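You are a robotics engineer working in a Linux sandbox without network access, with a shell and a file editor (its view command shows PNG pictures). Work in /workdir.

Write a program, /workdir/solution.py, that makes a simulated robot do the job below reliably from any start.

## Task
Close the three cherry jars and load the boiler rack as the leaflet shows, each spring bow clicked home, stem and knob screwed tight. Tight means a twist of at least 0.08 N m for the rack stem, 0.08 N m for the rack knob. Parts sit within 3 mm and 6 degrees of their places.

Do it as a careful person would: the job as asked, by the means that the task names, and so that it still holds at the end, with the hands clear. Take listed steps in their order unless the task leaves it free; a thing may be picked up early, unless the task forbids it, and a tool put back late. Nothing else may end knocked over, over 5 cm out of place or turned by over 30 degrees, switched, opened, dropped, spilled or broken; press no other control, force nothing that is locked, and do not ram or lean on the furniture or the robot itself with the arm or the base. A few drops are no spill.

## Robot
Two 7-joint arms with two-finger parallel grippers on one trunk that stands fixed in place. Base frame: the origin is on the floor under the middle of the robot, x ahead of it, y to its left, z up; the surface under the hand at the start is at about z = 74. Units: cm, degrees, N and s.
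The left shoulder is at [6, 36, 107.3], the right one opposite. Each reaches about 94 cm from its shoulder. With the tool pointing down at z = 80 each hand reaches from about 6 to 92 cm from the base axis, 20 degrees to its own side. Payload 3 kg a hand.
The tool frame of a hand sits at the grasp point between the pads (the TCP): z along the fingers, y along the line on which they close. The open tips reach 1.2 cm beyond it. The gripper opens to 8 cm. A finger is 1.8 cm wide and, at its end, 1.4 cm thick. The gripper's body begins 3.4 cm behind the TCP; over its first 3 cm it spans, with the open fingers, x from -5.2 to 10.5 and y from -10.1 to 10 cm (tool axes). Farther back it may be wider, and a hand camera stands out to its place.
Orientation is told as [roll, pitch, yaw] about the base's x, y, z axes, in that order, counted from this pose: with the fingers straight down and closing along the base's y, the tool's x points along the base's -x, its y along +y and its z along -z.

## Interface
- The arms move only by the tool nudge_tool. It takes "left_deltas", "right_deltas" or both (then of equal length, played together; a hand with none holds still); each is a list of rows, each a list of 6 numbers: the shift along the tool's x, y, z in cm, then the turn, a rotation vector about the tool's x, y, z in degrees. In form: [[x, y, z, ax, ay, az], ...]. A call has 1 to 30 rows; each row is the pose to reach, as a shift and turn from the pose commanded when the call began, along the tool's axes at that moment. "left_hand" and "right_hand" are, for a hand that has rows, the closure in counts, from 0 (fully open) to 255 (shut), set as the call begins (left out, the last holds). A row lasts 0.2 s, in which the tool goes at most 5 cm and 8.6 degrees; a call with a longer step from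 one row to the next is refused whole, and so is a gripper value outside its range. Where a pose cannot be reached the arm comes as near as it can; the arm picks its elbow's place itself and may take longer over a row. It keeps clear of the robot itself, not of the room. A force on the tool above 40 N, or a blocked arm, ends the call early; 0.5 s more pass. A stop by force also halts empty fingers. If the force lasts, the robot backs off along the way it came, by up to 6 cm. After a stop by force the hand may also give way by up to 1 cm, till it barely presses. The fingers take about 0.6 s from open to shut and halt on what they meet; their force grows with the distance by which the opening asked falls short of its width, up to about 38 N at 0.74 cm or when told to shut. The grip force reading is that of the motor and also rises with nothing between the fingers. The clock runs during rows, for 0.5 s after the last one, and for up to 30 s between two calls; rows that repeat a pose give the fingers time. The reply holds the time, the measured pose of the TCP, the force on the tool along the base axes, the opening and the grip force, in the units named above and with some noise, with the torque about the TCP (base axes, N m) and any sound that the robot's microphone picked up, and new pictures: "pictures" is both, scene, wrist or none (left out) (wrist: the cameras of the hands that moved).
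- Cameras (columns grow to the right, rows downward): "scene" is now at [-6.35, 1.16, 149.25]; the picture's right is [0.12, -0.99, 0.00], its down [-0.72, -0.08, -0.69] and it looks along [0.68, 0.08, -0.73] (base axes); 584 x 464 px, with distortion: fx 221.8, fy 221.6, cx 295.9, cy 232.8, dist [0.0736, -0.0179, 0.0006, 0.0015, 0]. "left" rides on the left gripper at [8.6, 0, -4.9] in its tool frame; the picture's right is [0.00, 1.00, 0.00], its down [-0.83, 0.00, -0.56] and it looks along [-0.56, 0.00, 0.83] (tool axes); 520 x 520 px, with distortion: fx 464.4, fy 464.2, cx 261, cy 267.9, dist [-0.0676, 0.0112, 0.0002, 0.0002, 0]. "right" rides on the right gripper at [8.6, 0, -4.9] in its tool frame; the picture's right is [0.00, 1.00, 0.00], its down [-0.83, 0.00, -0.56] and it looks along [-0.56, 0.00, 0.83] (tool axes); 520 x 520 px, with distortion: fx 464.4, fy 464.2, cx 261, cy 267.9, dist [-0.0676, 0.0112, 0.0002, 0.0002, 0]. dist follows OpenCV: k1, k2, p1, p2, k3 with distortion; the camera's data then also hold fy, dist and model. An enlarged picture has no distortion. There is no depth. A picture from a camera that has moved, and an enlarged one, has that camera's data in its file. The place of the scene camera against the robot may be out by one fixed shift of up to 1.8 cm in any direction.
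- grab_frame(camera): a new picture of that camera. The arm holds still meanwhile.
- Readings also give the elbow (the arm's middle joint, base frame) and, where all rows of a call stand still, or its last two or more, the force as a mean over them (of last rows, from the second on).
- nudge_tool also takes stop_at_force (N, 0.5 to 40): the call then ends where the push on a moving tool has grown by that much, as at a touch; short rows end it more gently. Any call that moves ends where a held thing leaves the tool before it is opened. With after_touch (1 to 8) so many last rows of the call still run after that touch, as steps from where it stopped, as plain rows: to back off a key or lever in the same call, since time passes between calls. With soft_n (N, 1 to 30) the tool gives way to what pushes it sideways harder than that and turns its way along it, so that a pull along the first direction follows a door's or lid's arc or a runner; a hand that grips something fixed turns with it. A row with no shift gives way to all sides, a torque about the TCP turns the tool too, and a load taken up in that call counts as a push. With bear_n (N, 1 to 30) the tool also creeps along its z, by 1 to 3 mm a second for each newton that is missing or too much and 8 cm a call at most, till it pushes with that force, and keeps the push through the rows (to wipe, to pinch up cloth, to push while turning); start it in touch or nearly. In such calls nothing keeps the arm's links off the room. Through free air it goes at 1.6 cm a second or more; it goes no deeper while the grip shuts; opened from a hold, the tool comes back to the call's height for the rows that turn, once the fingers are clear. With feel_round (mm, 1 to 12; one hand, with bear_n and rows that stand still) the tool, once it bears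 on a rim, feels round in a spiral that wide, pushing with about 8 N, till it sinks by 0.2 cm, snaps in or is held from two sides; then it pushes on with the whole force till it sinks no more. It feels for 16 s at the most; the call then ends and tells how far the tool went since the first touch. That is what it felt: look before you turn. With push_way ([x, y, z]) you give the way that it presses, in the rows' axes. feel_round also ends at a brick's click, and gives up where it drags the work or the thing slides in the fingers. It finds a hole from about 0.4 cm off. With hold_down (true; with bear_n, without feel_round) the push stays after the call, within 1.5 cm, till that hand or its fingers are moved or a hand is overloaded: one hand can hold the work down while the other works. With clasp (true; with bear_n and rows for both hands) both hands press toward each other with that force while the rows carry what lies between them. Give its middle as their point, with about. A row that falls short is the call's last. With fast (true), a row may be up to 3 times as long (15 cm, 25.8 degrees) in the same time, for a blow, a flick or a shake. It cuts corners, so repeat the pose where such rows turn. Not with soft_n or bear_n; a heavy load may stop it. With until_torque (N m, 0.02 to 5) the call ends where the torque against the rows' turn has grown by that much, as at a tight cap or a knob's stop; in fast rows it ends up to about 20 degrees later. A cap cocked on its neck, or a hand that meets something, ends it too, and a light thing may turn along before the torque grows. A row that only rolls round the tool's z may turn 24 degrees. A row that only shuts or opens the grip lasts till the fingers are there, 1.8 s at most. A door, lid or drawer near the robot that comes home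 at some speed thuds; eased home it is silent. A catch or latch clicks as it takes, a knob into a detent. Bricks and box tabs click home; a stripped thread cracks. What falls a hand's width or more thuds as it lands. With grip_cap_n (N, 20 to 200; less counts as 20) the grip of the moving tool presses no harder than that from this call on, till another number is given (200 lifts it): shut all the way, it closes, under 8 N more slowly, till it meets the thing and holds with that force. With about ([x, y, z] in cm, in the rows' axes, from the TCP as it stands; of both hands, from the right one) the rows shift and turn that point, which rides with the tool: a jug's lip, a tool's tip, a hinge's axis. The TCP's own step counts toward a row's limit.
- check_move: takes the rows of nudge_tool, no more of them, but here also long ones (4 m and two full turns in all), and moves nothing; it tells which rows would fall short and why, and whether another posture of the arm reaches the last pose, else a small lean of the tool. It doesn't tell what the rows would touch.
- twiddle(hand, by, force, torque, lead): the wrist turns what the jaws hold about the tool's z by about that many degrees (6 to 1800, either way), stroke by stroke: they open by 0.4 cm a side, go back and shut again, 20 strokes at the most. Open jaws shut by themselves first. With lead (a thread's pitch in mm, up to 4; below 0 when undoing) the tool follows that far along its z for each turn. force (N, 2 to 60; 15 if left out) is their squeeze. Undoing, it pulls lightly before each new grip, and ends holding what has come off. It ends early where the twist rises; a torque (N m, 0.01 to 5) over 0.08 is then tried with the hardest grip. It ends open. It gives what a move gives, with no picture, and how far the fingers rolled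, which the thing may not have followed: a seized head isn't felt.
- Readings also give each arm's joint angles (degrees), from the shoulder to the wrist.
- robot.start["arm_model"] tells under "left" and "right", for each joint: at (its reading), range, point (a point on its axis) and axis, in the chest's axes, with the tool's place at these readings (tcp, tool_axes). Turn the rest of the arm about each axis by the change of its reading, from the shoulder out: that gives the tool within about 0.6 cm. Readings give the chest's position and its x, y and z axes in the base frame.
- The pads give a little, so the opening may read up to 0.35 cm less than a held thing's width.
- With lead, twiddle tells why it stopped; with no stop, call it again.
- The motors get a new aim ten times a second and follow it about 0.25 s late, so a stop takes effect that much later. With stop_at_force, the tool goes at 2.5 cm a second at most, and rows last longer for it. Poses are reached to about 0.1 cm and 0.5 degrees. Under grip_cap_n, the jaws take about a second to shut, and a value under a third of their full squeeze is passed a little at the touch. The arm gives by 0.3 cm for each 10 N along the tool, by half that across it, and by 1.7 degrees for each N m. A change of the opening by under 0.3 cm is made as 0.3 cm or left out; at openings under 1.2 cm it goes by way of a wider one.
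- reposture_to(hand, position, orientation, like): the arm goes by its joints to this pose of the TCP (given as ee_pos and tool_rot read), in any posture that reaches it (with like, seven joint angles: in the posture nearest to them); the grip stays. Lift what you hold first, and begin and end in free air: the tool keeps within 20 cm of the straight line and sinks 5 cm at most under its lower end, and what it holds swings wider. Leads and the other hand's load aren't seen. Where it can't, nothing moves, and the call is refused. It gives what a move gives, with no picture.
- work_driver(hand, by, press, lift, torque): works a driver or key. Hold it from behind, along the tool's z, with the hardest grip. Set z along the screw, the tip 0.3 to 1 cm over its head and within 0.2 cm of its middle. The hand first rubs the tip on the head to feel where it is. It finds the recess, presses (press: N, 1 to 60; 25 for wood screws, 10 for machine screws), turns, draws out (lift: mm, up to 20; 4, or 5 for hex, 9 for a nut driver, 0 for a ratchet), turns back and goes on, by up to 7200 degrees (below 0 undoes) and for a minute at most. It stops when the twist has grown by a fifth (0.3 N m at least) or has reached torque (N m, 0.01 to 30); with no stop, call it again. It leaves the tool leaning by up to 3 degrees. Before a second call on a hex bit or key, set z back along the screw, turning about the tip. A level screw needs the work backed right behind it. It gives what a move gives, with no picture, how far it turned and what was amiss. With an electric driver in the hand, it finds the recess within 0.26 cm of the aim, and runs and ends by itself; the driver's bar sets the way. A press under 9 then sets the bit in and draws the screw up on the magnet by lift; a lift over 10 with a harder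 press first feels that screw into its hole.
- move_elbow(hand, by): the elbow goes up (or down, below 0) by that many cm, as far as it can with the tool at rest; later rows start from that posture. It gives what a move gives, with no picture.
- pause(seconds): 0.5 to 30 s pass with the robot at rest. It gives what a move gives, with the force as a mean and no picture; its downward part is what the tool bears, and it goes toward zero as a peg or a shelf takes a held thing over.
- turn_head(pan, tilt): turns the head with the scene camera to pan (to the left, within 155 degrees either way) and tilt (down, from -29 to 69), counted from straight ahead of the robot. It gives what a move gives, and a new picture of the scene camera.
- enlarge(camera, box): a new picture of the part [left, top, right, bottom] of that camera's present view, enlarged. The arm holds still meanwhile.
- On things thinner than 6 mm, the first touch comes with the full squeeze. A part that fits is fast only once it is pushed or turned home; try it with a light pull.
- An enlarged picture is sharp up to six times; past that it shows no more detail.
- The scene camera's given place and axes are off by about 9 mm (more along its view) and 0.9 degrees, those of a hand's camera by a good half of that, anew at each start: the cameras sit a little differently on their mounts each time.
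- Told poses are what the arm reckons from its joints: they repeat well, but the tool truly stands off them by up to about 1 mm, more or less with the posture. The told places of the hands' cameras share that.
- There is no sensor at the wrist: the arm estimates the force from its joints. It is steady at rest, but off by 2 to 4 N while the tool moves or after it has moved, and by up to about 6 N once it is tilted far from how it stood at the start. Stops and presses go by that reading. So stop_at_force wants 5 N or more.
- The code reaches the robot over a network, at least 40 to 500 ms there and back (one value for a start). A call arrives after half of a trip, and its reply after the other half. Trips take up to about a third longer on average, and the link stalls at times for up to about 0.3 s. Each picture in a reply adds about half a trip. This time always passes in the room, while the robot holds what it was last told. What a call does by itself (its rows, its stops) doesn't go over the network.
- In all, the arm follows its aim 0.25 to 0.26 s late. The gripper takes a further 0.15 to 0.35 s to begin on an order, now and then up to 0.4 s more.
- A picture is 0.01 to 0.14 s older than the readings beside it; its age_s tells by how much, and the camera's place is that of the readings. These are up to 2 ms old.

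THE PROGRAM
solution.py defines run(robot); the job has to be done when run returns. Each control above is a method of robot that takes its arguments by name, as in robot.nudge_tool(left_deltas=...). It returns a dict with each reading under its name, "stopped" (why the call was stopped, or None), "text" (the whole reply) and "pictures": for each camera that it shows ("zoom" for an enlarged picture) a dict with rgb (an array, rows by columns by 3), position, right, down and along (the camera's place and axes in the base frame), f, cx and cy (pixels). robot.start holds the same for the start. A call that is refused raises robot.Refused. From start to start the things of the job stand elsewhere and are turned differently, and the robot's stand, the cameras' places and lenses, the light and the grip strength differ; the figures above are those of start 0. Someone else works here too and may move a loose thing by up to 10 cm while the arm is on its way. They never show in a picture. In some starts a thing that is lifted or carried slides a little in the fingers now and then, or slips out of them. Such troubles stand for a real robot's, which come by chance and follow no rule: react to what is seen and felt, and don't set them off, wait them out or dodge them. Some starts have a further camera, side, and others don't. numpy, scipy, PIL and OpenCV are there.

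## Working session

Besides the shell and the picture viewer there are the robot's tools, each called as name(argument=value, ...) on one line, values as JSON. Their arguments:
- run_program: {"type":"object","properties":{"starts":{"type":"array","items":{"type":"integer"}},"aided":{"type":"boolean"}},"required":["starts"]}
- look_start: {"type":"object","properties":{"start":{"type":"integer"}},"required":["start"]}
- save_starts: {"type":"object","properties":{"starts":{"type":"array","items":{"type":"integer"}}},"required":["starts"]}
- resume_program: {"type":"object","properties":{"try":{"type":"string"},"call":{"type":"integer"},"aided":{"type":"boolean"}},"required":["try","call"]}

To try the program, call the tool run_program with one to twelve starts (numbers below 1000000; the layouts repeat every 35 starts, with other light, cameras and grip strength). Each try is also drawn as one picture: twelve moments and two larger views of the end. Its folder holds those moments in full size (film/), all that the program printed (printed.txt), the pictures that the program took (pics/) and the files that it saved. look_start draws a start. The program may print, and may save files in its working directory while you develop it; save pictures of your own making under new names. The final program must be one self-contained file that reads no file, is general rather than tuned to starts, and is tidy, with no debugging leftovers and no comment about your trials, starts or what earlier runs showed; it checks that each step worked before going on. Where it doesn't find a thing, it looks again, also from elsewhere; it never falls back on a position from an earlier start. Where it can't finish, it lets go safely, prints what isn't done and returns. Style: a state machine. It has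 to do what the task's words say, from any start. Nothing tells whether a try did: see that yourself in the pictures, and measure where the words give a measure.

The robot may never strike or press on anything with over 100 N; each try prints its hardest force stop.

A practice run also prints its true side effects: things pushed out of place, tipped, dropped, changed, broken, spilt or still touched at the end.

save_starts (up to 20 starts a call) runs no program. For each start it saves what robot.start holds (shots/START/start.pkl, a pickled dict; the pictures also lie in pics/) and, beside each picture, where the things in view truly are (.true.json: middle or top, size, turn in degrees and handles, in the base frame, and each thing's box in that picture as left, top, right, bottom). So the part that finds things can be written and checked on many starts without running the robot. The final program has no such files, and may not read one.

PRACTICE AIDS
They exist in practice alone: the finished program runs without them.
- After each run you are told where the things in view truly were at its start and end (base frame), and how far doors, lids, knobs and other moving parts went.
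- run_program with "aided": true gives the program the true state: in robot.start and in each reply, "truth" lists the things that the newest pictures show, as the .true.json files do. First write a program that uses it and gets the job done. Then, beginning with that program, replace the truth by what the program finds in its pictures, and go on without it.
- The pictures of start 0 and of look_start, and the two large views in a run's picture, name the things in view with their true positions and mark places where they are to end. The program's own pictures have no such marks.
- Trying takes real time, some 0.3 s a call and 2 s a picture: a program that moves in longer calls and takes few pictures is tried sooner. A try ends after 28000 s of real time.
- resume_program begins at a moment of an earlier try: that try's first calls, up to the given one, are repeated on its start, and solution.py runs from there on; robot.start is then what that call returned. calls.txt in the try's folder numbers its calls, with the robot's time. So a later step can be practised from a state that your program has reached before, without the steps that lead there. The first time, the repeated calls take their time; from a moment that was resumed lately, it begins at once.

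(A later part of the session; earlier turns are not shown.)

```bash
cd /workdir; cat dev/src/p2w_strays.py dev/src/p1_shapes.py
```

```text
# ------------------------------------------------------------------------------------------------
# Finding a part that may lie any way up
# ------------------------------------------------------------------------------------------------

def rests(shape, others, spot, reach):
    """Poses about a spot in which a part could rest on the table or on (shape, pose) pairs."""
    cell, count = 0.4, int((reach + 9) / 0.4)
    heights = np.full((2 * count + 1, 2 * count + 1), TABLE_Z, np.float32)
    points = np.vstack([place(pose, other.skin) for other, pose in others])
    cells = np.round((points[:, :2] - spot[:2]) / cell).astype(int) + count
    inside = (np.abs(cells - count) <= count).all(1)
    np.maximum.at(heights, tuple(cells[inside].T), points[inside, 2])
    heights = cv2.morphologyEx(heights, cv2.MORPH_CLOSE, np.ones((3, 3)))

    def index(offsets):
        return np.round(offsets[..., :2] / cell).astype(int) @ [len(heights), 1]

    offsets = grid(*[np.arange(-reach, reach + 0.1, 2 * cell)] * 2)
    offsets = offsets[norm(offsets, axis=1) <= reach]
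    step, spins = (15, np.arange(0, 180, 15)) if shape is BOW else (9, [0])
    turns = (move(az=np.arange(0, 360, step)[:, None, None])
             @ move(ax=np.arange(0, 181, step)[:, None]) @ move(az=spins) @ move(*-shape.centre))
    beneath = index(offsets + count * cell)
    levels = np.reshape([(heights.take(beneath + index(hull)[:, None]) - hull[:, 2:]).max(0)
                         for hull in place(turns, shape.hull).reshape(-1, len(shape.hull), 3)
                         .astype(np.float32)], (*turns.shape[:3], -1))
    # A part rests where no small tipping would let it sink any lower.
    stable = levels <= minimum_filter(levels, (1, 3, 3, 1), mode=["nearest"] * 2 + ["wrap"] * 2)
    stable[:, [0, -1], 1:] = False
    *turn, offset = np.nonzero(stable)
    poses = turns[tuple(turn)]
    poses[:, :3, 3] += np.column_stack([spot[:2] + offsets[offset], levels[stable]])
    return poses


def likeness(view, shape, poses, slack):
    """How well a view shows a shape at each of many poses, to within about `slack` cm."""
    sigma, scores = round(slack * view.focal / 30, 1), np.zeros(len(poses))
    eyes = np.einsum("nij,ni->nj", poses[:, :3, :3], origin(view.camera - poses)) - shape.centre
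    aspects = cKDTree(ASPECTS).query(unit(eyes))[1]
    for aspect in np.unique(aspects):
        seen, alike = Sight(view, *shape.aspect(aspect)), np.flatnonzero(aspects == aspect)
        for some in np.array_split(alike, len(alike) // 9000 + 1):
            pixels, normals = trace(seen, poses[some])
            edges = response(view.sample(view.soft_edges(sigma), pixels), normals).mean(1)
            colour = colour_match(view, shape.spots, poses[some], sigma / 1.5)
            scores[some] = (edges + 0.08) * (0.5 + colour)
    return scores


def likeliest(views, shape, poses, flips):
    """The few poses that best match the views, bred in ever smaller steps from those given."""
    random = np.random.default_rng(0)
    scale = np.repeat([0.7, np.degrees(1 / np.abs(shape.skin - shape.centre).max())], 3)
    for slack, count in ((0.4, 400), (0.3, 200), (0.2, 100), (0.14, 50), (0.1, 25), (0.07, 8)):
        sunk = TABLE_Z - (poses[:, 2, :3] @ shape.hull.T).min(1) - poses[:, 2, 3]
        scores = np.mean([likeness(view, shape, poses, slack) for view in views], axis=0)
        best = poses[np.argsort(0.1 * (sunk - slack).clip(0) - scores)[:60 * count]]
        kinds = np.column_stack([place(best, shape.centre)[:, 0], 1.5 * best[:, :3, 2]]) // 1
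        best = best[np.sort(np.unique(kinds, axis=0, return_index=True)[1])[:count]]
        steps = random.normal(0, slack, (12000 // count, len(best), 6)) * scale
        steps[0] = 0
        steps[1::5, :, 5] = random.uniform(-180, 180, steps[1::5].shape[:2])
        turns = motion(steps)
        turns[3::7] = turns[3::7] @ move(ax=180 * flips)
        poses = (best @ move(*shape.centre) @ turns @ move(*-shape.centre)).reshape(-1, 4, 4)
    return best


def fit_all(views, shape, pose, screens, tilt):
    """Refine a pose from several views, tipping it by up to about `tilt`."""
    pivot = move(*place(pose, shape.centre)[0])
    sights = [seen for seen in (sight(view, shape, pose, screens) for view in views)
              if len(seen.points) > 15]
    if not sights:
        return Fit(pose, 0, 0, 0)
    values, support = adjust(sights, lambda values: pivot @ motion(values) @ inv(pivot),
                             np.array([1, 1, 1, tilt, tilt, 15]), np.zeros(6))
    pose = pivot @ motion(values) @ inv(pivot) @ pose
    colour = np.mean([colour_match(seen.view, shape.spots, pose[None]) for seen in sights])
    return Fit(pose, support, colour, sum(seen.share for seen in sights) / len(views))


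def levelled(shape, pose):
    """A pose, tipped about the shape's centre until its most upright axis is quite upright."""
    axis = pose[:3, np.abs(pose[2, :3]).argmax()]
    turn = unit(np.cross(axis * axis[2], UP)) * np.degrees(np.arccos(min(abs(axis[2]), 1)))
    pivot = move(*place(pose, shape.centre)[0])
    return pivot @ move(0, 0, 0, *turn) @ inv(pivot) @ pose


def tidied(shape, pose):
    """Of the poses in which a shape looks the same, the one with its z and y most nearly up."""
    if shape is RING:
        return pose if pose[2, 2] > 0 else pose @ move(z=0.25, ax=180)
    spin, period = np.degrees(np.arctan2(-pose[2, 0], pose[2, 1])), shape.period or 1
    return pose @ move(az=period * round(spin / period))


def find_stray(views, shape, known, spot, reach, seats, homes):
    """The pose of a part that rests about a spot or in a place made for it, and how clear it is.

    It goes by what the known (shape, pose) pairs leave unexplained in the views.
    """
    bare = [view.without(known, shape) for view in views]
    poses = list(likeliest(bare, shape, rests(shape, known, spot, reach), flips=True))
    about = move(*grid(*[np.arange(-1.2, 1.3, 0.6)] * 2, [0, 0.6]).T)[:, None]
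    for places in filter(None, (seats, homes)):
        poses += list(likeliest(bare, shape, (about @ places).reshape(-1, 4, 4), flips=False))
    fits = [fit_all(bare, shape, pose, known, 15) for pose in poses]
    # A part shows little in its seat, and a flat rest on the table is likelier than a tilted one.
    odds = [1.7 if any(norm((found.pose - seat)[:, 2:]) < 1.5 and (found.pose - seat)[2, 3] > -0.6
                       for seat in seats) else 1 for found in fits]
    for pose in [levelled(shape, found.pose) for found in fits]:
        if abs(place(pose, shape.skin)[:, 2].min() - TABLE_Z) < 0.3:
            fits.append(fit_all(bare, shape, pose, known, 0))
            odds.append(1.1)
    merits = [odd * found.support * (0.5 + found.colour) * min(2 * found.share, 1)
              for odd, found in zip(odds, fits)]
    pose = fit_all(views, shape, fits[np.argmax(merits)].pose, known, 2).pose
    return tidied(shape, pose), max(merits)


# ------------------------------------------------------------------------------------------------
# Solid models
# ------------------------------------------------------------------------------------------------

def along(start, end, spacing):
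    """Points spread over a line, and its direction at each."""
    count = int(norm(np.subtract(end, start)) / spacing) + 1
    points = np.linspace(start, end, 2 * count + 1)[1::2]
    return points, np.tile(unit(np.subtract(end, start)), (count, 1))


def around(radius, z, spacing):
    """Points spread over a circle about z, and its direction at each."""
    angles = np.linspace(0, 2 * np.pi, int(2 * np.pi * radius / spacing) + 4, endpoint=False)
    cos, sin = np.cos(angles), np.sin(angles)
    return (np.column_stack([radius * cos, radius * sin, z + 0 * cos]),
            np.column_stack([-sin, cos, 0 * cos]))


class Solid:
    """A body made from a flat, closed outline."""

    def __init__(self, outline, pose):
        self.outline, self.pose = np.array(outline, float), pose
        self.sides = list(zip(self.outline, np.roll(self.outline, -1, axis=0)))
        self.corner = self.outline.min(0) - 0.1
        self.cell = max(0.02, np.ptp(self.outline, axis=0).max() / 600)
        corners = np.round((self.outline - self.corner) / self.cell).astype(np.int32)
        raster = cv2.fillPoly(np.zeros(corners.max(0)[::-1] + 6, np.uint8), [corners], 1)
        self.raster = cv2.erode(raster, np.ones((5, 5))) > 0

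    def encloses(self, u, v):
        rows, columns = self.raster.shape
        return self.raster[((v - self.corner[1]) / self.cell + 0.5).clip(0, rows - 1).astype(int),
                           ((u - self.corner[0]) / self.cell + 0.5).clip(0, columns - 1).astype(int)]


class Turned(Solid):
    """An outline of (radius, z) turned about z."""

    def __init__(self, outline, pose=np.eye(4)):
        super().__init__(outline, pose)

    def contains(self, points):
        return self.encloses(np.hypot(points[..., 0], points[..., 1]) + 0.05, points[..., 2])

    def rim(self, index, eye, spacing):
        return around(*self.outline[index], spacing)

    def edges(self, eye, spacing):
        lines = [self.rim(index, eye, spacing) for index in np.flatnonzero(self.outline[:, 0])]
        for (r0, z0), (r1, z1) in self.sides:
            if r0 and r1 and z0 != z1:
                cosine = (r0 + (r1 - r0) * (eye[2] - z0) / (z1 - z0)) / (norm(eye[:2]) + 1e-9)
                for side in (-1, 1) if abs(cosine) < 1 else ():
                    angle = np.arctan2(eye[1], eye[0]) + side * np.arccos(cosine)
                    out = np.array([np.cos(angle), np.sin(angle), 0])
                    lines.append(along(r0 * out + z0 * UP, r1 * out + z1 * UP, spacing))
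        return lines

    def skin(self, spacing):
        rims = [along(a, b, spacing)[0] for a, b in self.sides if a[0] or b[0]] + [self.outline]
        return np.vstack([around(radius, z, spacing)[0] for radius, z in np.vstack(rims)])


class Glass(Turned):
    """A turned body that hides nothing, and shows an edge only where its wall curves out of sight."""

    def contains(self, points):
        return np.zeros(points.shape[:-1], bool)

    def rim(self, index, eye, spacing):
        points, ways = super().rim(index, eye, spacing)
        facing = [dot(np.cross(ways, UP) * (b - a)[1] - UP * (b - a)[0], eye - points) > 0
                  for a, b in (self.sides[index - 1], self.sides[index])]
        return points[facing[0] != facing[1]], ways[facing[0] != facing[1]]


class Drawn(Solid):
    """An outline of (x, y) drawn out between two levels of z."""

    def __init__(self, outline, levels, pose=np.eye(4)):
        super().__init__(outline, pose)
        self.levels = levels

    def contains(self, points):
        between = (points[..., 2] > self.levels[0] + 0.03) & (points[..., 2] < self.levels[1] - 0.03)
        return between & self.encloses(points[..., 0], points[..., 1])

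    def edges(self, eye, spacing):
        low, high = self.levels
        return ([along([*a, z], [*b, z], spacing) for a, b in self.sides for z in self.levels]
                + [along([*a, low], [*a, high], spacing) for a in self.outline])

    def skin(self, spacing):
        face = grid(*[np.arange(low, high, spacing) for low, high
                      in zip(self.outline.min(0), self.outline.max(0))])
        rim = np.vstack([along(a, b, spacing)[0] for a, b in self.sides] + [self.outline])
        flat = np.vstack([rim, face[self.encloses(*face.T)]])
        levels = np.linspace(*self.levels, int(np.ptp(self.levels) / spacing) + 2)
        return np.vstack([np.insert(flat, 2, z, axis=1) for z in levels])


def block(x, y, z, pose=np.eye(4)):
    return Drawn([(x[0], y[0]), (x[1], y[0]), (x[1], y[1]), (x[0], y[1])], z, pose)


def rod(radius, low, high, pose=np.eye(4)):
    return Turned([(0, low), (radius, low), (radius, high), (0, high)], pose)


def strip(half_line, thickness):
    """The outline of a bent strip, from one half of its symmetric centre line."""
    line = np.vstack([np.flip(half_line, 0) * [-1, 1], half_line])
    ways = unit(np.diff(line, axis=0))
    ways = unit(np.vstack([ways[0], ways[:-1] + ways[1:], ways[-1]]))
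    offsets = ways[:, ::-1] * [-1, 1] * thickness / 2
    return np.vstack([line + offsets, (line - offsets)[::-1]])


def spread(points, count):
    """The indices of so many of the points, as far from each other as they come."""
    chosen, gaps = [], np.full(len(points), np.inf)
    for _ in range(count):
        chosen.append(gaps.argmax())
        gaps = np.minimum(gaps, norm(points - points[chosen[-1]], axis=1))
    return chosen


# Directions all round, from which a shape may be seen.
ASPECTS = unit(grid(*[np.arange(-9.5, 10)] * 3))
ASPECTS = ASPECTS[spread(ASPECTS, 120)]


class Shape:
    """A kind of thing: its solids, its turn of symmetry, and points where it shows each colour."""

    def __init__(self, name, solids, period=0, **spots):
        self.name, self.solids, self.period, self.spots = name, solids, period, spots
        self.skin = np.vstack([place(solid.pose, solid.skin(0.8)) for solid in solids])
        self.low, self.high = self.skin.min(0), self.skin.max(0)
        self.radius = norm(self.skin[:, :2], axis=1).max()
        self.centre, self.hull = self.skin.mean(0), self.skin[spread(self.skin, 50)]

    def hides(self, points, eye):
        """Which points this shape hides from the eye, all in the shape's frame."""
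        ways = unit(eye - points) + 1e-9
        walls = (np.array([self.low, self.high])[:, None] - points) / ways
        enter = walls.min(0).max(1).clip(0.06)
        leave = np.minimum(walls.max(0).min(1), norm(eye - points, axis=1))
        hidden, crossing = np.zeros(len(points), bool), enter < leave
        if not crossing.any():
            return hidden
        depths = enter[:, None] + (leave - enter)[:, None] * np.linspace(0, 1, 36) ** 1.6
        probes = (points[:, None] + depths[..., None] * ways[:, None])[crossing].reshape(-1, 3)
        for solid in self.solids:
            hidden[crossing] |= solid.contains(place(inv(solid.pose), probes)).reshape(-1, 36).any(1)
        return hidden

    def edges(self, eye, spacing):
        """Points on the edges that the eye sees, and their directions, in the shape's frame."""
        points, ways = [], []
        for solid in self.solids:
            for line, way in solid.edges(place(inv(solid.pose), eye)[0], spacing):
                points.append(place(solid.pose, line))
                ways.append(rotate(solid.pose, way))
        points, ways = np.vstack(points), np.vstack(ways)
        seen = ~self.hides(points, eye)
        return points[seen], ways[seen]

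    @cache
    def aspect(self, index):
        """A few of the edge points and directions that show from one of the aspects."""
        points, ways = self.edges(self.centre + 30 * ASPECTS[index], 0.3)
        few = spread(np.hstack([points, 0.3 * np.abs(ways)]), 60)
        return points[few], ways[few]


def circles(*rings):
    """Nine points on each circle, given as (radius, z)."""
    return np.vstack([around(radius, z, radius * 1.2)[0] for radius, z in rings])


# The rack's x points to the thermometer's socket; a collar's x points outward.
COLLARS = move(az=[60, 180, -60]) @ move(5.6, 0, 1.2)
SOCKET = move(7.3, 0, 1.2)
RACK = Shape("rack", [
    rod(9.2, 0, 1.2), rod(1.1, 1.2, 1.8),
    Turned([(0, 1.8), (0.4, 1.8), (0.4, 3.05), (0.3, 3.2), (0, 3.2)]),
    Turned([(1.05, 0), (1.05, 3.5), (0.825, 3.5), (0.675, 3.35), (0.675, 0)], SOCKET),
    *[Turned([(3.05, 0), (3.05, 1.6), (2.83, 1.6), (2.68, 1.45), (2.68, 0)], collar)
      for collar in COLLARS]],
    period=360, grey=circles((8.3, 1.2), (4, 1.2)))
JAR = Shape("jar", [
    Glass([(0, 0), (2.32, 0), (2.51, 0.2), (2.71, 6.5), (2.9, 6.73), (2.9, 7.4), (2.14, 7.4),
           (2.14, 8.08), (2.02, 8.2), (1.83, 8.2), (1.83, 7.4), (2.38, 6.5), (0, 6.5)]),
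    Turned([(0, 0.53), (2.22, 0.53), (2.32, 6.1), (0, 6.1)])],
    red=circles((1.5, 5.5), (1.5, 3.5)))
RING = Shape("ring", [
    Turned([(2.22, 0), (2.9, 0), (2.9, 0.25), (2.22, 0.25)]),
    block((2.7, 3.9), (-0.6, 0.6), (0, 0.25))],
    period=360, orange=np.vstack([circles((2.55, 0.25)), grid([3.2, 3.6], [-0.3, 0.3], [0.25])]))
LID = Shape("lid", [
    Glass([(2.35, 0), (2.9, 0), (2.9, 1.05), (2.75, 1.2), (0, 1.2), (0, 0.63), (2.22, 0.63),
           (2.22, 0.13)])],
    green=circles((0.8, 0.6), (2, 0.6)))
# A bow's origin is the middle of the flat that presses on the lid; its feet point down.
BOW_LINE = np.array([(0.89, 0), (2.0, 1.1), (2.89, 1.0), (3.35, 0.11), (3.25, -1.79),
                     (3.07, -2.46), (3.41, -2.98)])
BOW = Shape("bow", [Drawn(strip(BOW_LINE, 0.16), (-0.59, 0.59), move(ax=90))], period=180,
            dark=np.array([(side * x, 0, z) for x, z in BOW_LINE[:6] for side in (-1, 1)]),
            wood=np.vstack([grid([-5, 5], [0], [-2, 1]), grid([-1, 1], [0], [-2.5, 2.8])]))
STEM = Shape("stem", [
    Turned([(0, 0), (0.95, 0), (0.95, 1.6), (0.75, 1.7), (0.75, 13), (0.4, 13), (0.4, 14.05),
            (0.3, 14.2), (0, 14.2)])],
    dull=grid([0], [0], np.arange(0.5, 13)))
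KNOB = Shape("knob", [
    Turned([(0, 0), (1, 0), (1, 1.5), (1.9, 2), (1.98, 3.3), (1.2, 4.2), (0, 4.2)])],
    red=circles((1.3, 3.2)))
THERMOMETER = Shape("thermometer", [
    Turned([(0, 0), (0.61, 0), (0.61, 3.7), (0.61, 15), (0.75, 15), (0.75, 16.2),
            (0.55, 16.4), (0, 16.4)])],
    blue=grid([0], [0], [15.2, 15.6, 16]), white=grid([0], [0], np.arange(4.0, 14)))

# Fixtures, with the places of the parts on them.
RING_STANDS = move(4.25, [-8.5, 0, 8.5], 2.4)
LID_STANDS = move(-4.25, [-8.5, 0, 8.5], 2.4)
TRAY = Shape("tray", [
    block((-7.75, 7.75), (-12.4, 12.4), (0, 1.2)),
    *[Turned([(0, -1.2), (radius, -1.2), (radius, 0), (2.13, 0), (2.13, 0.25), (1.98, 0.4),
              (0, 0.4)], stand)
      for radius, stands in ((2.4, RING_STANDS), (2.55, LID_STANDS)) for stand in stands]],
    period=360)
PEGS = move([-7, 0, 7], 0, 2)
HOLDER = Shape("holder", [
    block((-9.95, 9.95), (-2.95, 2.95), (0, 2)), rod(0.3, 0, 1.2, PEGS[0]),
    rod(0.3, 0, 1.2, PEGS[1]), Turned([(1.2, 0), (1.2, 2.5), (0.7, 2.5), (0.7, 0)], PEGS[2])],
    period=360)
SADDLES = move([-5, 0, 5], 0, 3.63, az=90)
STAND = Shape("bow stand", [block((-7.43, 7.43), (-2.62, 2.62), (0, 3.45))], period=180,
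              pale=grid(np.arange(-6.5, 7, 2.6), [-1.3, 1.3], [3.5]))
PAGE = move(ay=30)
LEAFLET = Shape("leaflet", [block((0, 0.1), (-21, 21), (0, 30.5), PAGE)], period=60,
                white=place(PAGE, np.vstack([grid([0], np.linspace(-19, 19, 12), [1.5]),
                                             grid([0], [-19.5, 19.5], [3, 5, 7, 9])])),
                dim=place(PAGE, np.vstack([grid([0], np.linspace(-19, 19, 12), [-2]),
                                           grid([0], [-23, 23], [1, 3, 5, 7, 9, 11])])))
BOWL = Shape("bowl", [Turned([(0, 0), (3.6, 0), (6.5, 3), (8.3, 7), (0, 7)])],
             cream=circles((3, 7), (7, 7)))

# The hand in the tool's frame, as low and high corners; a finger counts from its pad.
FINGER_BOXES = np.array([[(-0.9, 0, -1.2), (0.9, 1.4, 1.2)], [(-1.05, 0, -3.4), (1.05, 2.7, -1.2)]])
HAND_BOXES = np.array([
    [(-2.3, -10.1, -10.5), (2.3, 10.1, -3.4)], [(-5.2, -1.8, -8.3), (0, 1.8, -4.2)],
    [(0, -1, -10.5), (7, 1, -5)], [(6.5, -1.6, -7.5), (10.5, 1.6, -3.2)],
    [(-3, -9, -15.5), (3, 9, -10.5)]])
WRIST_RADIUS, WRIST_START = 5.7, -10.5
FINGER = Shape("finger", [block(*corners.T) for corners in FINGER_BOXES])
HAND = Shape("hand", [block(*corners.T) for corners in HAND_BOXES])
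```

```bash
cd /workdir; cat dev/src/p2_vision.py
```

```text
# ------------------------------------------------------------------------------------------------
# Seeing
# ------------------------------------------------------------------------------------------------

WOOD = np.log(np.float32([156, 122, 80]))
# Colours as log(red / green), log(green / blue) and log(green), each against the table's wood:
# the middle, then the tolerance.
TINTS = {
    "wood": ((0, 0, 0), (0.08, 0.12, 0.4)),
    "grey": ((-0.26, -0.44, -0.1), (0.12, 0.2, 0.7)),
    "red": ((0.9, -0.45, -1.0), (0.55, 0.35, 1.3)),
    "orange": ((0.6, 0.08, -0.2), (0.3, 0.25, 0.7)),
    "green": ((-0.17, 0.12, 0.0), (0.09, 0.18, 0.6)),
    "blue": ((-0.7, -1.0, -0.2), (0.35, 0.45, 1.0)),
    "dark": ((-0.05, -0.1, -0.8), (0.2, 0.3, 0.5)),
    "dull": ((-0.15, -0.28, -0.3), (0.12, 0.2, 0.6)),
    "pale": ((0.02, -0.04, 0.4), (0.1, 0.15, 0.25)),
    "dim": ((0.15, -0.1, -0.3), (0.35, 0.4, 0.6)),
    "cream": ((-0.17, -0.18, 0.65), (0.08, 0.12, 0.4)),
    "white": ((-0.2, -0.3, 0.6), (0.12, 0.22, 0.45)),
}
Sight = namedtuple("Sight", "view points ways weights spots share", defaults=[None] * 3)
Fit = namedtuple("Fit", "pose support colour share")  # share: how much of it is in view


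def blur(image, sigma):
    return cv2.GaussianBlur(image, (0, 0), sigma)


def colours(logs):
    return logs @ np.float32([[1, 0, 0], [-1, 1, 1], [0, -1, 0]])


def camera_pose(picture):
    pose = move(*picture["position"])
    axes = np.column_stack([picture["right"], picture["down"], picture["along"]])
    pose[:3, :3] = Rotation.from_matrix(axes).as_matrix()
    return pose


class View:
    """A picture without distortion, as logarithms of its brightness against the table's wood.

    The camera's x is the picture's right, its y down and its z along the view.
    """

    def __init__(self, logs, camera, focal, centre):
        self.logs, self.camera, self.focal, self.centre = logs, camera, focal, np.array(centre)
        self.size = np.array(logs.shape[1::-1])
        self.maps, self.screens = {}, []

    @classmethod
    def of(cls, picture, error=np.eye(4)):
        logs = np.log(picture["rgb"].astype(np.float32) + 10) - WOOD
        few = blur(logs, 1.5)[::4, ::4]
        wood = few[(np.abs(colours(few)) < (0.17, 0.22, 0.7)).all(2)]
        if len(wood) > 200:
            logs -= np.median(wood, axis=0)
        return cls(logs, camera_pose(picture) @ error, picture["f"], (picture["cx"], picture["cy"]))

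    @classmethod
    def from_above(cls, views, low, high, scale=7.0):
        """Views from one place, joined as a camera there that looks straight down would see them."""
        eye = origin(views[0].camera)
        size = (np.subtract(high, low) * scale).astype(int)
        joined = cls(np.zeros((*size[::-1], 3), np.float32), move(*eye, ax=180),
                     scale * (eye[2] - TABLE_Z), scale * np.array([eye[0] - low[0], high[1] - eye[1]]))
        total = np.full((*size[::-1], 1), 1e-6, np.float32)
        for view in views:
            warp = view.matrix() @ inv(joined.matrix())
            weight = view.margin(np.indices(view.size).T).astype(np.float32) ** 3
            logs, weight = (cv2.warpPerspective(image, warp, size, flags=cv2.WARP_INVERSE_MAP | 1)
                            for image in (view.logs, weight))
            joined.logs += logs * weight[..., None]
            total += weight[..., None]
        joined.logs /= total
        return joined

    def matrix(self):
        """From directions in the base frame to pixels."""
        lens = np.diag([self.focal, self.focal, 1])
        lens[:2, 2] = self.centre
        return lens @ self.camera[:3, :3].T

    def project(self, points, shifts=np.eye(4)):
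        """The pixels of some points, once they have moved by each shift."""
        kind = np.float32 if shifts.size > 1000 else float
        rows = self.matrix() @ (move(*-origin(self.camera)) @ shifts)[..., :3, :]
        rays = rows.reshape(-1, 4).astype(kind) @ np.insert(points, 3, 1, axis=1).T.astype(kind)
        across, down, depth = np.moveaxis(rays.reshape(*shifts.shape[:-2], 3, len(points)), -2, 0)
        depth = np.maximum(depth, 1e-3)
        return np.stack([across / depth, down / depth], -1)

    def at_height(self, pixel, z):
        """The point at height z that a pixel shows."""
        ray = inv(self.matrix()) @ [*pixel, 1]
        return origin(self.camera) + ray * (z - self.camera[2, 3]) / ray[2]

    def scale(self, point):
        """Pixels to the cm at a point."""
        return self.focal / norm(point - origin(self.camera))

    def margin(self, pixels):
        return np.minimum(pixels, self.size - 1 - pixels).min(-1)

    def sample(self, image, pixels):
        return cv2.remap(image, pixels.clip(-9, 9999).astype(np.float32, copy=False), None, cv2.INTER_LINEAR)

    def edges(self):
        """Edge strength with its direction (as a double angle), in units of the picture's grain."""
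        if "edges" not in self.maps:
            logs = blur(self.logs, 1.0)
            across, down = (cv2.Sobel(logs, -1, *order) / 8 for order in ((1, 0), (0, 1)))
            field = np.dstack([dot(across, across) - dot(down, down), 2 * dot(across, down)])
            self.maps["edges"] = field / (6 * np.median(norm(field, axis=2)) + 2e-4)
        return self.maps["edges"]

    def soft_edges(self, sigma):
        """The same with all clear edges counted alike, and spread over `sigma` pixels."""
        if sigma not in self.maps:
            field = self.edges() / (1 + norm(self.edges(), axis=2, keepdims=True))
            self.maps[sigma] = blur(field, sigma) * np.float32(np.hypot(1, sigma / 2))
        return self.maps[sigma]

    def colours(self):
        """The colours, with their brightness taken against that of the wood nearby."""
        if "colours" not in self.maps:
            colour = colours(blur(self.logs, 1.0))
            wood = (np.abs(colour) < (0.08, 0.12, 0.6)).all(2).astype(np.float32)
            light, share = (cv2.blur(image, (161, 161)) for image in (wood * colour[..., 2], wood))
            colour[..., 2] -= light / (share + 0.03)
            self.maps["colours"] = colour
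        return self.maps["colours"]

    def tint(self, name, sigma):
        """How well each pixel matches a colour, from 0 to 1, spread over `sigma` pixels."""
        if (name, sigma) not in self.maps:
            middle, tolerance = np.float32(TINTS[name])
            off = (self.colours() - middle) / tolerance
            square = dot(off, off)
            self.maps[name, sigma] = blur(1 / (1 + square * square * square), sigma)
        return self.maps[name, sigma]

    def without(self, known, sought):
        """This view less the edges of known things, and the colours that they share with a shape."""
        bare = View(self.logs, self.camera, self.focal, self.centre)
        bare.maps = {"edges": self.edges().copy(), "colours": self.colours().copy()}
        bare.screens = self.screens
        for shape, pose in known:
            pixels = self.project(place(pose, shape.skin))
            if self.margin(pixels).max() < 0:
                continue
            seen = sight(self, shape, pose)
            reach = seen.ways * 4 / self.scale(origin(pose))
            lines = np.stack([self.project(seen.points + way) for way in (reach, -reach)], 1)
            cv2.polylines(bare.maps["edges"], lines.round().astype(np.int32), False, 0, 4)
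            if shape in (sought, LEAFLET) or {shape, sought} in ({JAR, KNOB}, {RACK, STEM}):
                outline = cv2.convexHull(pixels.clip(-9999, 9999).astype(np.int32))
                cv2.fillConvexPoly(bare.maps["colours"], outline, (9, 9, 9))
        return bare


def sight(view, shape, pose, screens=()):
    """What a view should show of a shape at a pose, behind other (shape, pose) pairs."""
    eye = origin(view.camera)

    def shown(points):
        seen = view.margin(view.project(points)) > 4
        for other, at in (*screens, *view.screens):
            seen[seen] = ~other.hides(place(inv(at), points[seen]), place(inv(at), eye)[0])
        return seen

    scale = view.scale(place(pose, (shape.low + shape.high) / 2)[0])
    points, ways = shape.edges(place(inv(pose), eye)[0], min(7 / scale, shape.radius / 6))
    points, ways = place(pose, points), rotate(pose, ways)
    spots = {tint: place(pose, at)[shown(place(pose, at))] for tint, at in shape.spots.items()}
    seen = shown(points)
    points, ways = points[seen], ways[seen]
    # Edges count for more the fewer there are that run the same way.
    runs = unit(view.project(points + 0.01 * ways) - view.project(points))
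    weights = ((runs @ runs.T) ** 16).sum(1) ** -0.5
    return Sight(view, points, ways, weights * len(weights) / weights.sum(), spots, seen.mean())


def trace(seen, shifts, every=1):
    """The pixels of a sight's edges, and their normals, once they have moved by each shift."""
    points, ways = seen.points[::every], seen.ways[::every]
    pixels = seen.view.project(points, shifts)
    across, down = np.moveaxis(seen.view.project(points + 0.05 * ways, shifts) - pixels, -1, 0)
    length = np.sqrt(across * across + down * down) + 1e-9
    return pixels, np.stack([-down / length, across / length], -1)


def response(field, normals):
    x, y = normals[..., 0], normals[..., 1]
    return field[..., 0] * (x * x - y * y) + field[..., 1] * 2 * x * y


def colour_match(view, spots, shifts, sigma=1):
    """How well the view shows the colours of the spots, once they have moved by each shift."""
    match = np.ones(len(shifts))
    for tint, points in spots.items():
        if len(points):
            match *= view.sample(view.tint(tint, sigma), view.project(points, shifts)).mean(1)
    return match


def slopes(seen, shift_of, values):
    """Edge pixels and normals at some values, and how fast each value moves them across."""
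    trials = values + 0.01 * np.eye(len(values) + 1, len(values), -1)
    pixels, normals = trace(seen, shift_of(trials))
    return pixels[0], normals[0], dot(pixels[1:] - pixels[0], normals[0]).T / 0.01


def search(seen, shift_of, spans):
    """The values, within their spans, that best lay a sight on its picture, and their score."""
    slope = slopes(seen, shift_of, 0 * spans)[2] * spans
    _, rates, axes = np.linalg.svd(slope / len(slope) ** 0.5, full_matrices=False)
    extents = np.abs(axes).sum(1) * rates  # in pixels, along axes that move the edges independently
    axes = axes / (rates[:, None] + 1e-6)
    sigma = next(s for s in (1.5, 3, 6, 12, 24, 48, 96)
                 if s == 96 or np.prod(2 * np.round(extents / s) + 1) < 12000)
    cells = grid(*[np.arange(-n, n + 1) for n in np.round(extents / sigma)]) @ axes * sigma
    cells = cells[(np.abs(cells) <= 1 + sigma / 2 * (extents > sigma / 2) @ np.abs(axes)).all(1)]
    while True:
        cells = np.unique(np.vstack([cells, 0 * spans]).clip(-1, 1).round(4), axis=0)
        shifts = shift_of(cells * spans)
        every = 1 + len(seen.points) * len(cells) // 500000
        pixels, normals = trace(seen, shifts, every)
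        scores = np.average(response(seen.view.sample(seen.view.soft_edges(sigma), pixels), normals),
                            axis=1, weights=seen.weights[::every])
        if spans[:3].max() >= 1:
            scores += 0.3 * colour_match(seen.view, seen.spots, shifts, sigma / 1.5)
        scores -= 0.02 * dot(cells, cells)
        if sigma == 0.75:
            return cells[scores.argmax()] * spans, scores.max()
        sigma /= 2
        near = grid(*[[-1, 0, 1] if extent > sigma else [0] for extent in extents]) @ axes * sigma
        best = cells[np.argsort(-scores)[:max(6, 1000 // len(near))]]
        cells = (best[:, None] + near).reshape(-1, len(spans))


def nearest_edges(view, pixels, normals, reach):
    """How far along each normal the nearest clear edge lies, and how clear it is."""
    offsets = np.arange(-2 * reach, 2 * reach + 0.1, 0.5)
    samples = view.sample(view.edges(), pixels[:, None] + offsets[:, None] * normals[:, None])
    profile = np.sqrt(response(samples, normals[:, None]).clip(0))
    before, middle, after = profile[:, :-2], profile[:, 1:-1], profile[:, 2:]
    clear = (middle > before) * (middle >= after) * middle ** 2 / (1 + middle ** 2)
    pick = np.arange(len(pixels)), (clear / (1 + (offsets[1:-1] / reach) ** 2)).argmax(1)
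    curve = np.minimum(before[pick] - 2 * middle[pick] + after[pick], -1e-6)
    return offsets[1:-1][pick[1]] + ((before - after)[pick] / curve).clip(-1, 1) / 4, clear[pick]


def adjust(sights, shift_of, spans, values):
    """Refine values by robust least squares; also returns the share of edges that are there."""
    def gauge(seen, reach):
        pixels, normals, slope = slopes(seen, shift_of, values)
        return slope, seen.weights, *nearest_edges(seen.view, pixels, normals, reach)

    for reach in (3, 3, 2, 2, 1.5, 1.5, 1.5):
        slope, worth, gaps, clear = map(np.concatenate, zip(*[gauge(seen, reach) for seen in sights]))
        weights = worth * clear / (1 + (2 * gaps / reach) ** 2) * min(1, 60 / len(gaps))
        prior = 4 / (spans + 1e-4) ** 2
        values = values + np.linalg.solve(slope.T * weights @ slope + np.diag(prior),
                                          slope.T @ (weights * gaps) - prior * values)
    return values, np.mean(worth * clear / (1 + (gaps / 1.5) ** 4))


def half_turn(shape, pose):
    """How far a shape can turn about the vertical, either way, before it looks the same again."""
    return shape.period / 2 if lean(pose) < 30 else 180


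def fit(view, shape, guess, spans, screens=(), pivot=None):
    """The pose, near a guess, at which a shape matches a view.

    `spans` says how far it may be shifted along and turned about the pivot's axes, which are
    the base's, at the shape's origin, unless given.
    """
    spans = np.array(spans, float)
    pivot = move(*origin(guess)) if pivot is None else pivot
    spans[5] = min(spans[5], half_turn(shape, guess))
    sectors = int(np.ceil(spans[5] / 20)) or 1
    spans[5] /= sectors

    def shift_of(values):
        return pivot @ motion(values) @ inv(pivot)

    found = []
    for turn in (2 * np.arange(sectors) + 1 - sectors) * spans[5]:
        start = shift_of([0, 0, 0, 0, 0, turn]) @ guess
        seen = sight(view, shape, start, screens)
        if len(seen.points) > 15:
            values, score = search(seen, shift_of, spans)
            found.append((score, values + [0, 0, 0, 0, 0, turn]))
    if not found:
        return Fit(guess, 0, 0, 0)
    values = max(found, key=lambda entry: entry[0])[1]
    start, values[5] = shift_of([0, 0, 0, 0, 0, values[5]]) @ guess, 0
    seen = sight(view, shape, shift_of(values) @ start, screens)
    if len(seen.points) <= 15:
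        return Fit(guess, 0, 0, 0)
    back = inv(shift_of(values))
    values, support = adjust([seen], lambda trial: shift_of(trial) @ back, spans, values)
    colour = colour_match(view, seen.spots, shift_of(values)[None] @ back)[0]
    return Fit(shift_of(values) @ start, support, colour, seen.share)


def find(view, shape, rest, low, high, screens=(), count=6):
    """Fits of a shape that rests as given anywhere between two corners, the likeliest first."""
    cell = np.clip(np.ptp(np.vstack(list(shape.spots.values())), axis=0).max() / 9, 0.6, 1.5)
    axes = [np.arange(a, b + cell, cell) for a, b in zip(low, high)]
    places, eye = move(*grid(*axes).T), origin(view.camera)
    sigma = round(0.5 * cell * view.scale(origin(places[len(places) // 2] @ rest)))
    turns = np.arange(-half_turn(shape, rest), half_turn(shape, rest) + 1, 15)
    spots = {tint: place(rest, points) for tint, points in shape.spots.items()}
    heat = np.array([np.hstack([colour_match(view, spots, some @ move(az=turn), max(sigma, 1))
                                for some in np.array_split(places, len(places) // 30000 + 1)])
                     for turn in turns])
    body = place(rest, shape.skin)
    for other, at in screens:  # leave out the places behind and beneath other things
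        warm = heat.max(0) > 0.05
        middles = origin(places[warm]) + body.mean(0)
        taller = place(at, other.skin)
        taller = cKDTree(taller[taller[:, 2] > body[:, 2].max(), :2])
        free = taller.query(middles[:, :2])[0] > np.ptp(body, axis=0)[:2].min() / 2
        heat[:, warm] *= free & ~other.hides(place(inv(at), middles), place(inv(at), eye))
    best, fits = heat.max(0), []
    while len(fits) < count and best.max() > 0.05:
        index = best.argmax()
        best[norm(origin(places - places[index]), axis=1) < 3 * cell + 1] = 0
        guess = places[index] @ move(az=turns[heat[:, index].argmax()]) @ rest
        turn = 180 if shape in (RACK, RING) else 20
        fits.append(fit(view, shape, guess, [1 + cell, 1 + cell, 0, 0, 0, turn], screens))
    return sorted(fits, key=lambda found: -found.support * found.colour ** 0.5)


def camera_error(views, poses):
    """How a hand's camera sits off its mount, from where the rack seems to be in several views.

    Also returns the rack's true pose, and how far (cm) the views still disagree.
    """
    marks = circles((9, 1.2), (3, 3))

    def rack(values):
        return move(*origin(poses[-1])[:2] + values[6:8], TABLE_Z, az=heading(poses[-1]) + values[8])

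    def misfit(values):
        return np.hstack([
            (view.project(place(view.camera @ inv(view.camera @ motion(values[:6])) @ rack(values), marks))
             - view.project(place(pose, marks))).ravel() / view.scale(origin(pose))
            for view, pose in zip(views, poses)])

    values = least_squares(lambda values: np.append(misfit(values), 0.1 * values[:6]), np.zeros(9)).x
    return motion(values[:6]), rack(values), np.sqrt(np.mean(misfit(values) ** 2))
```

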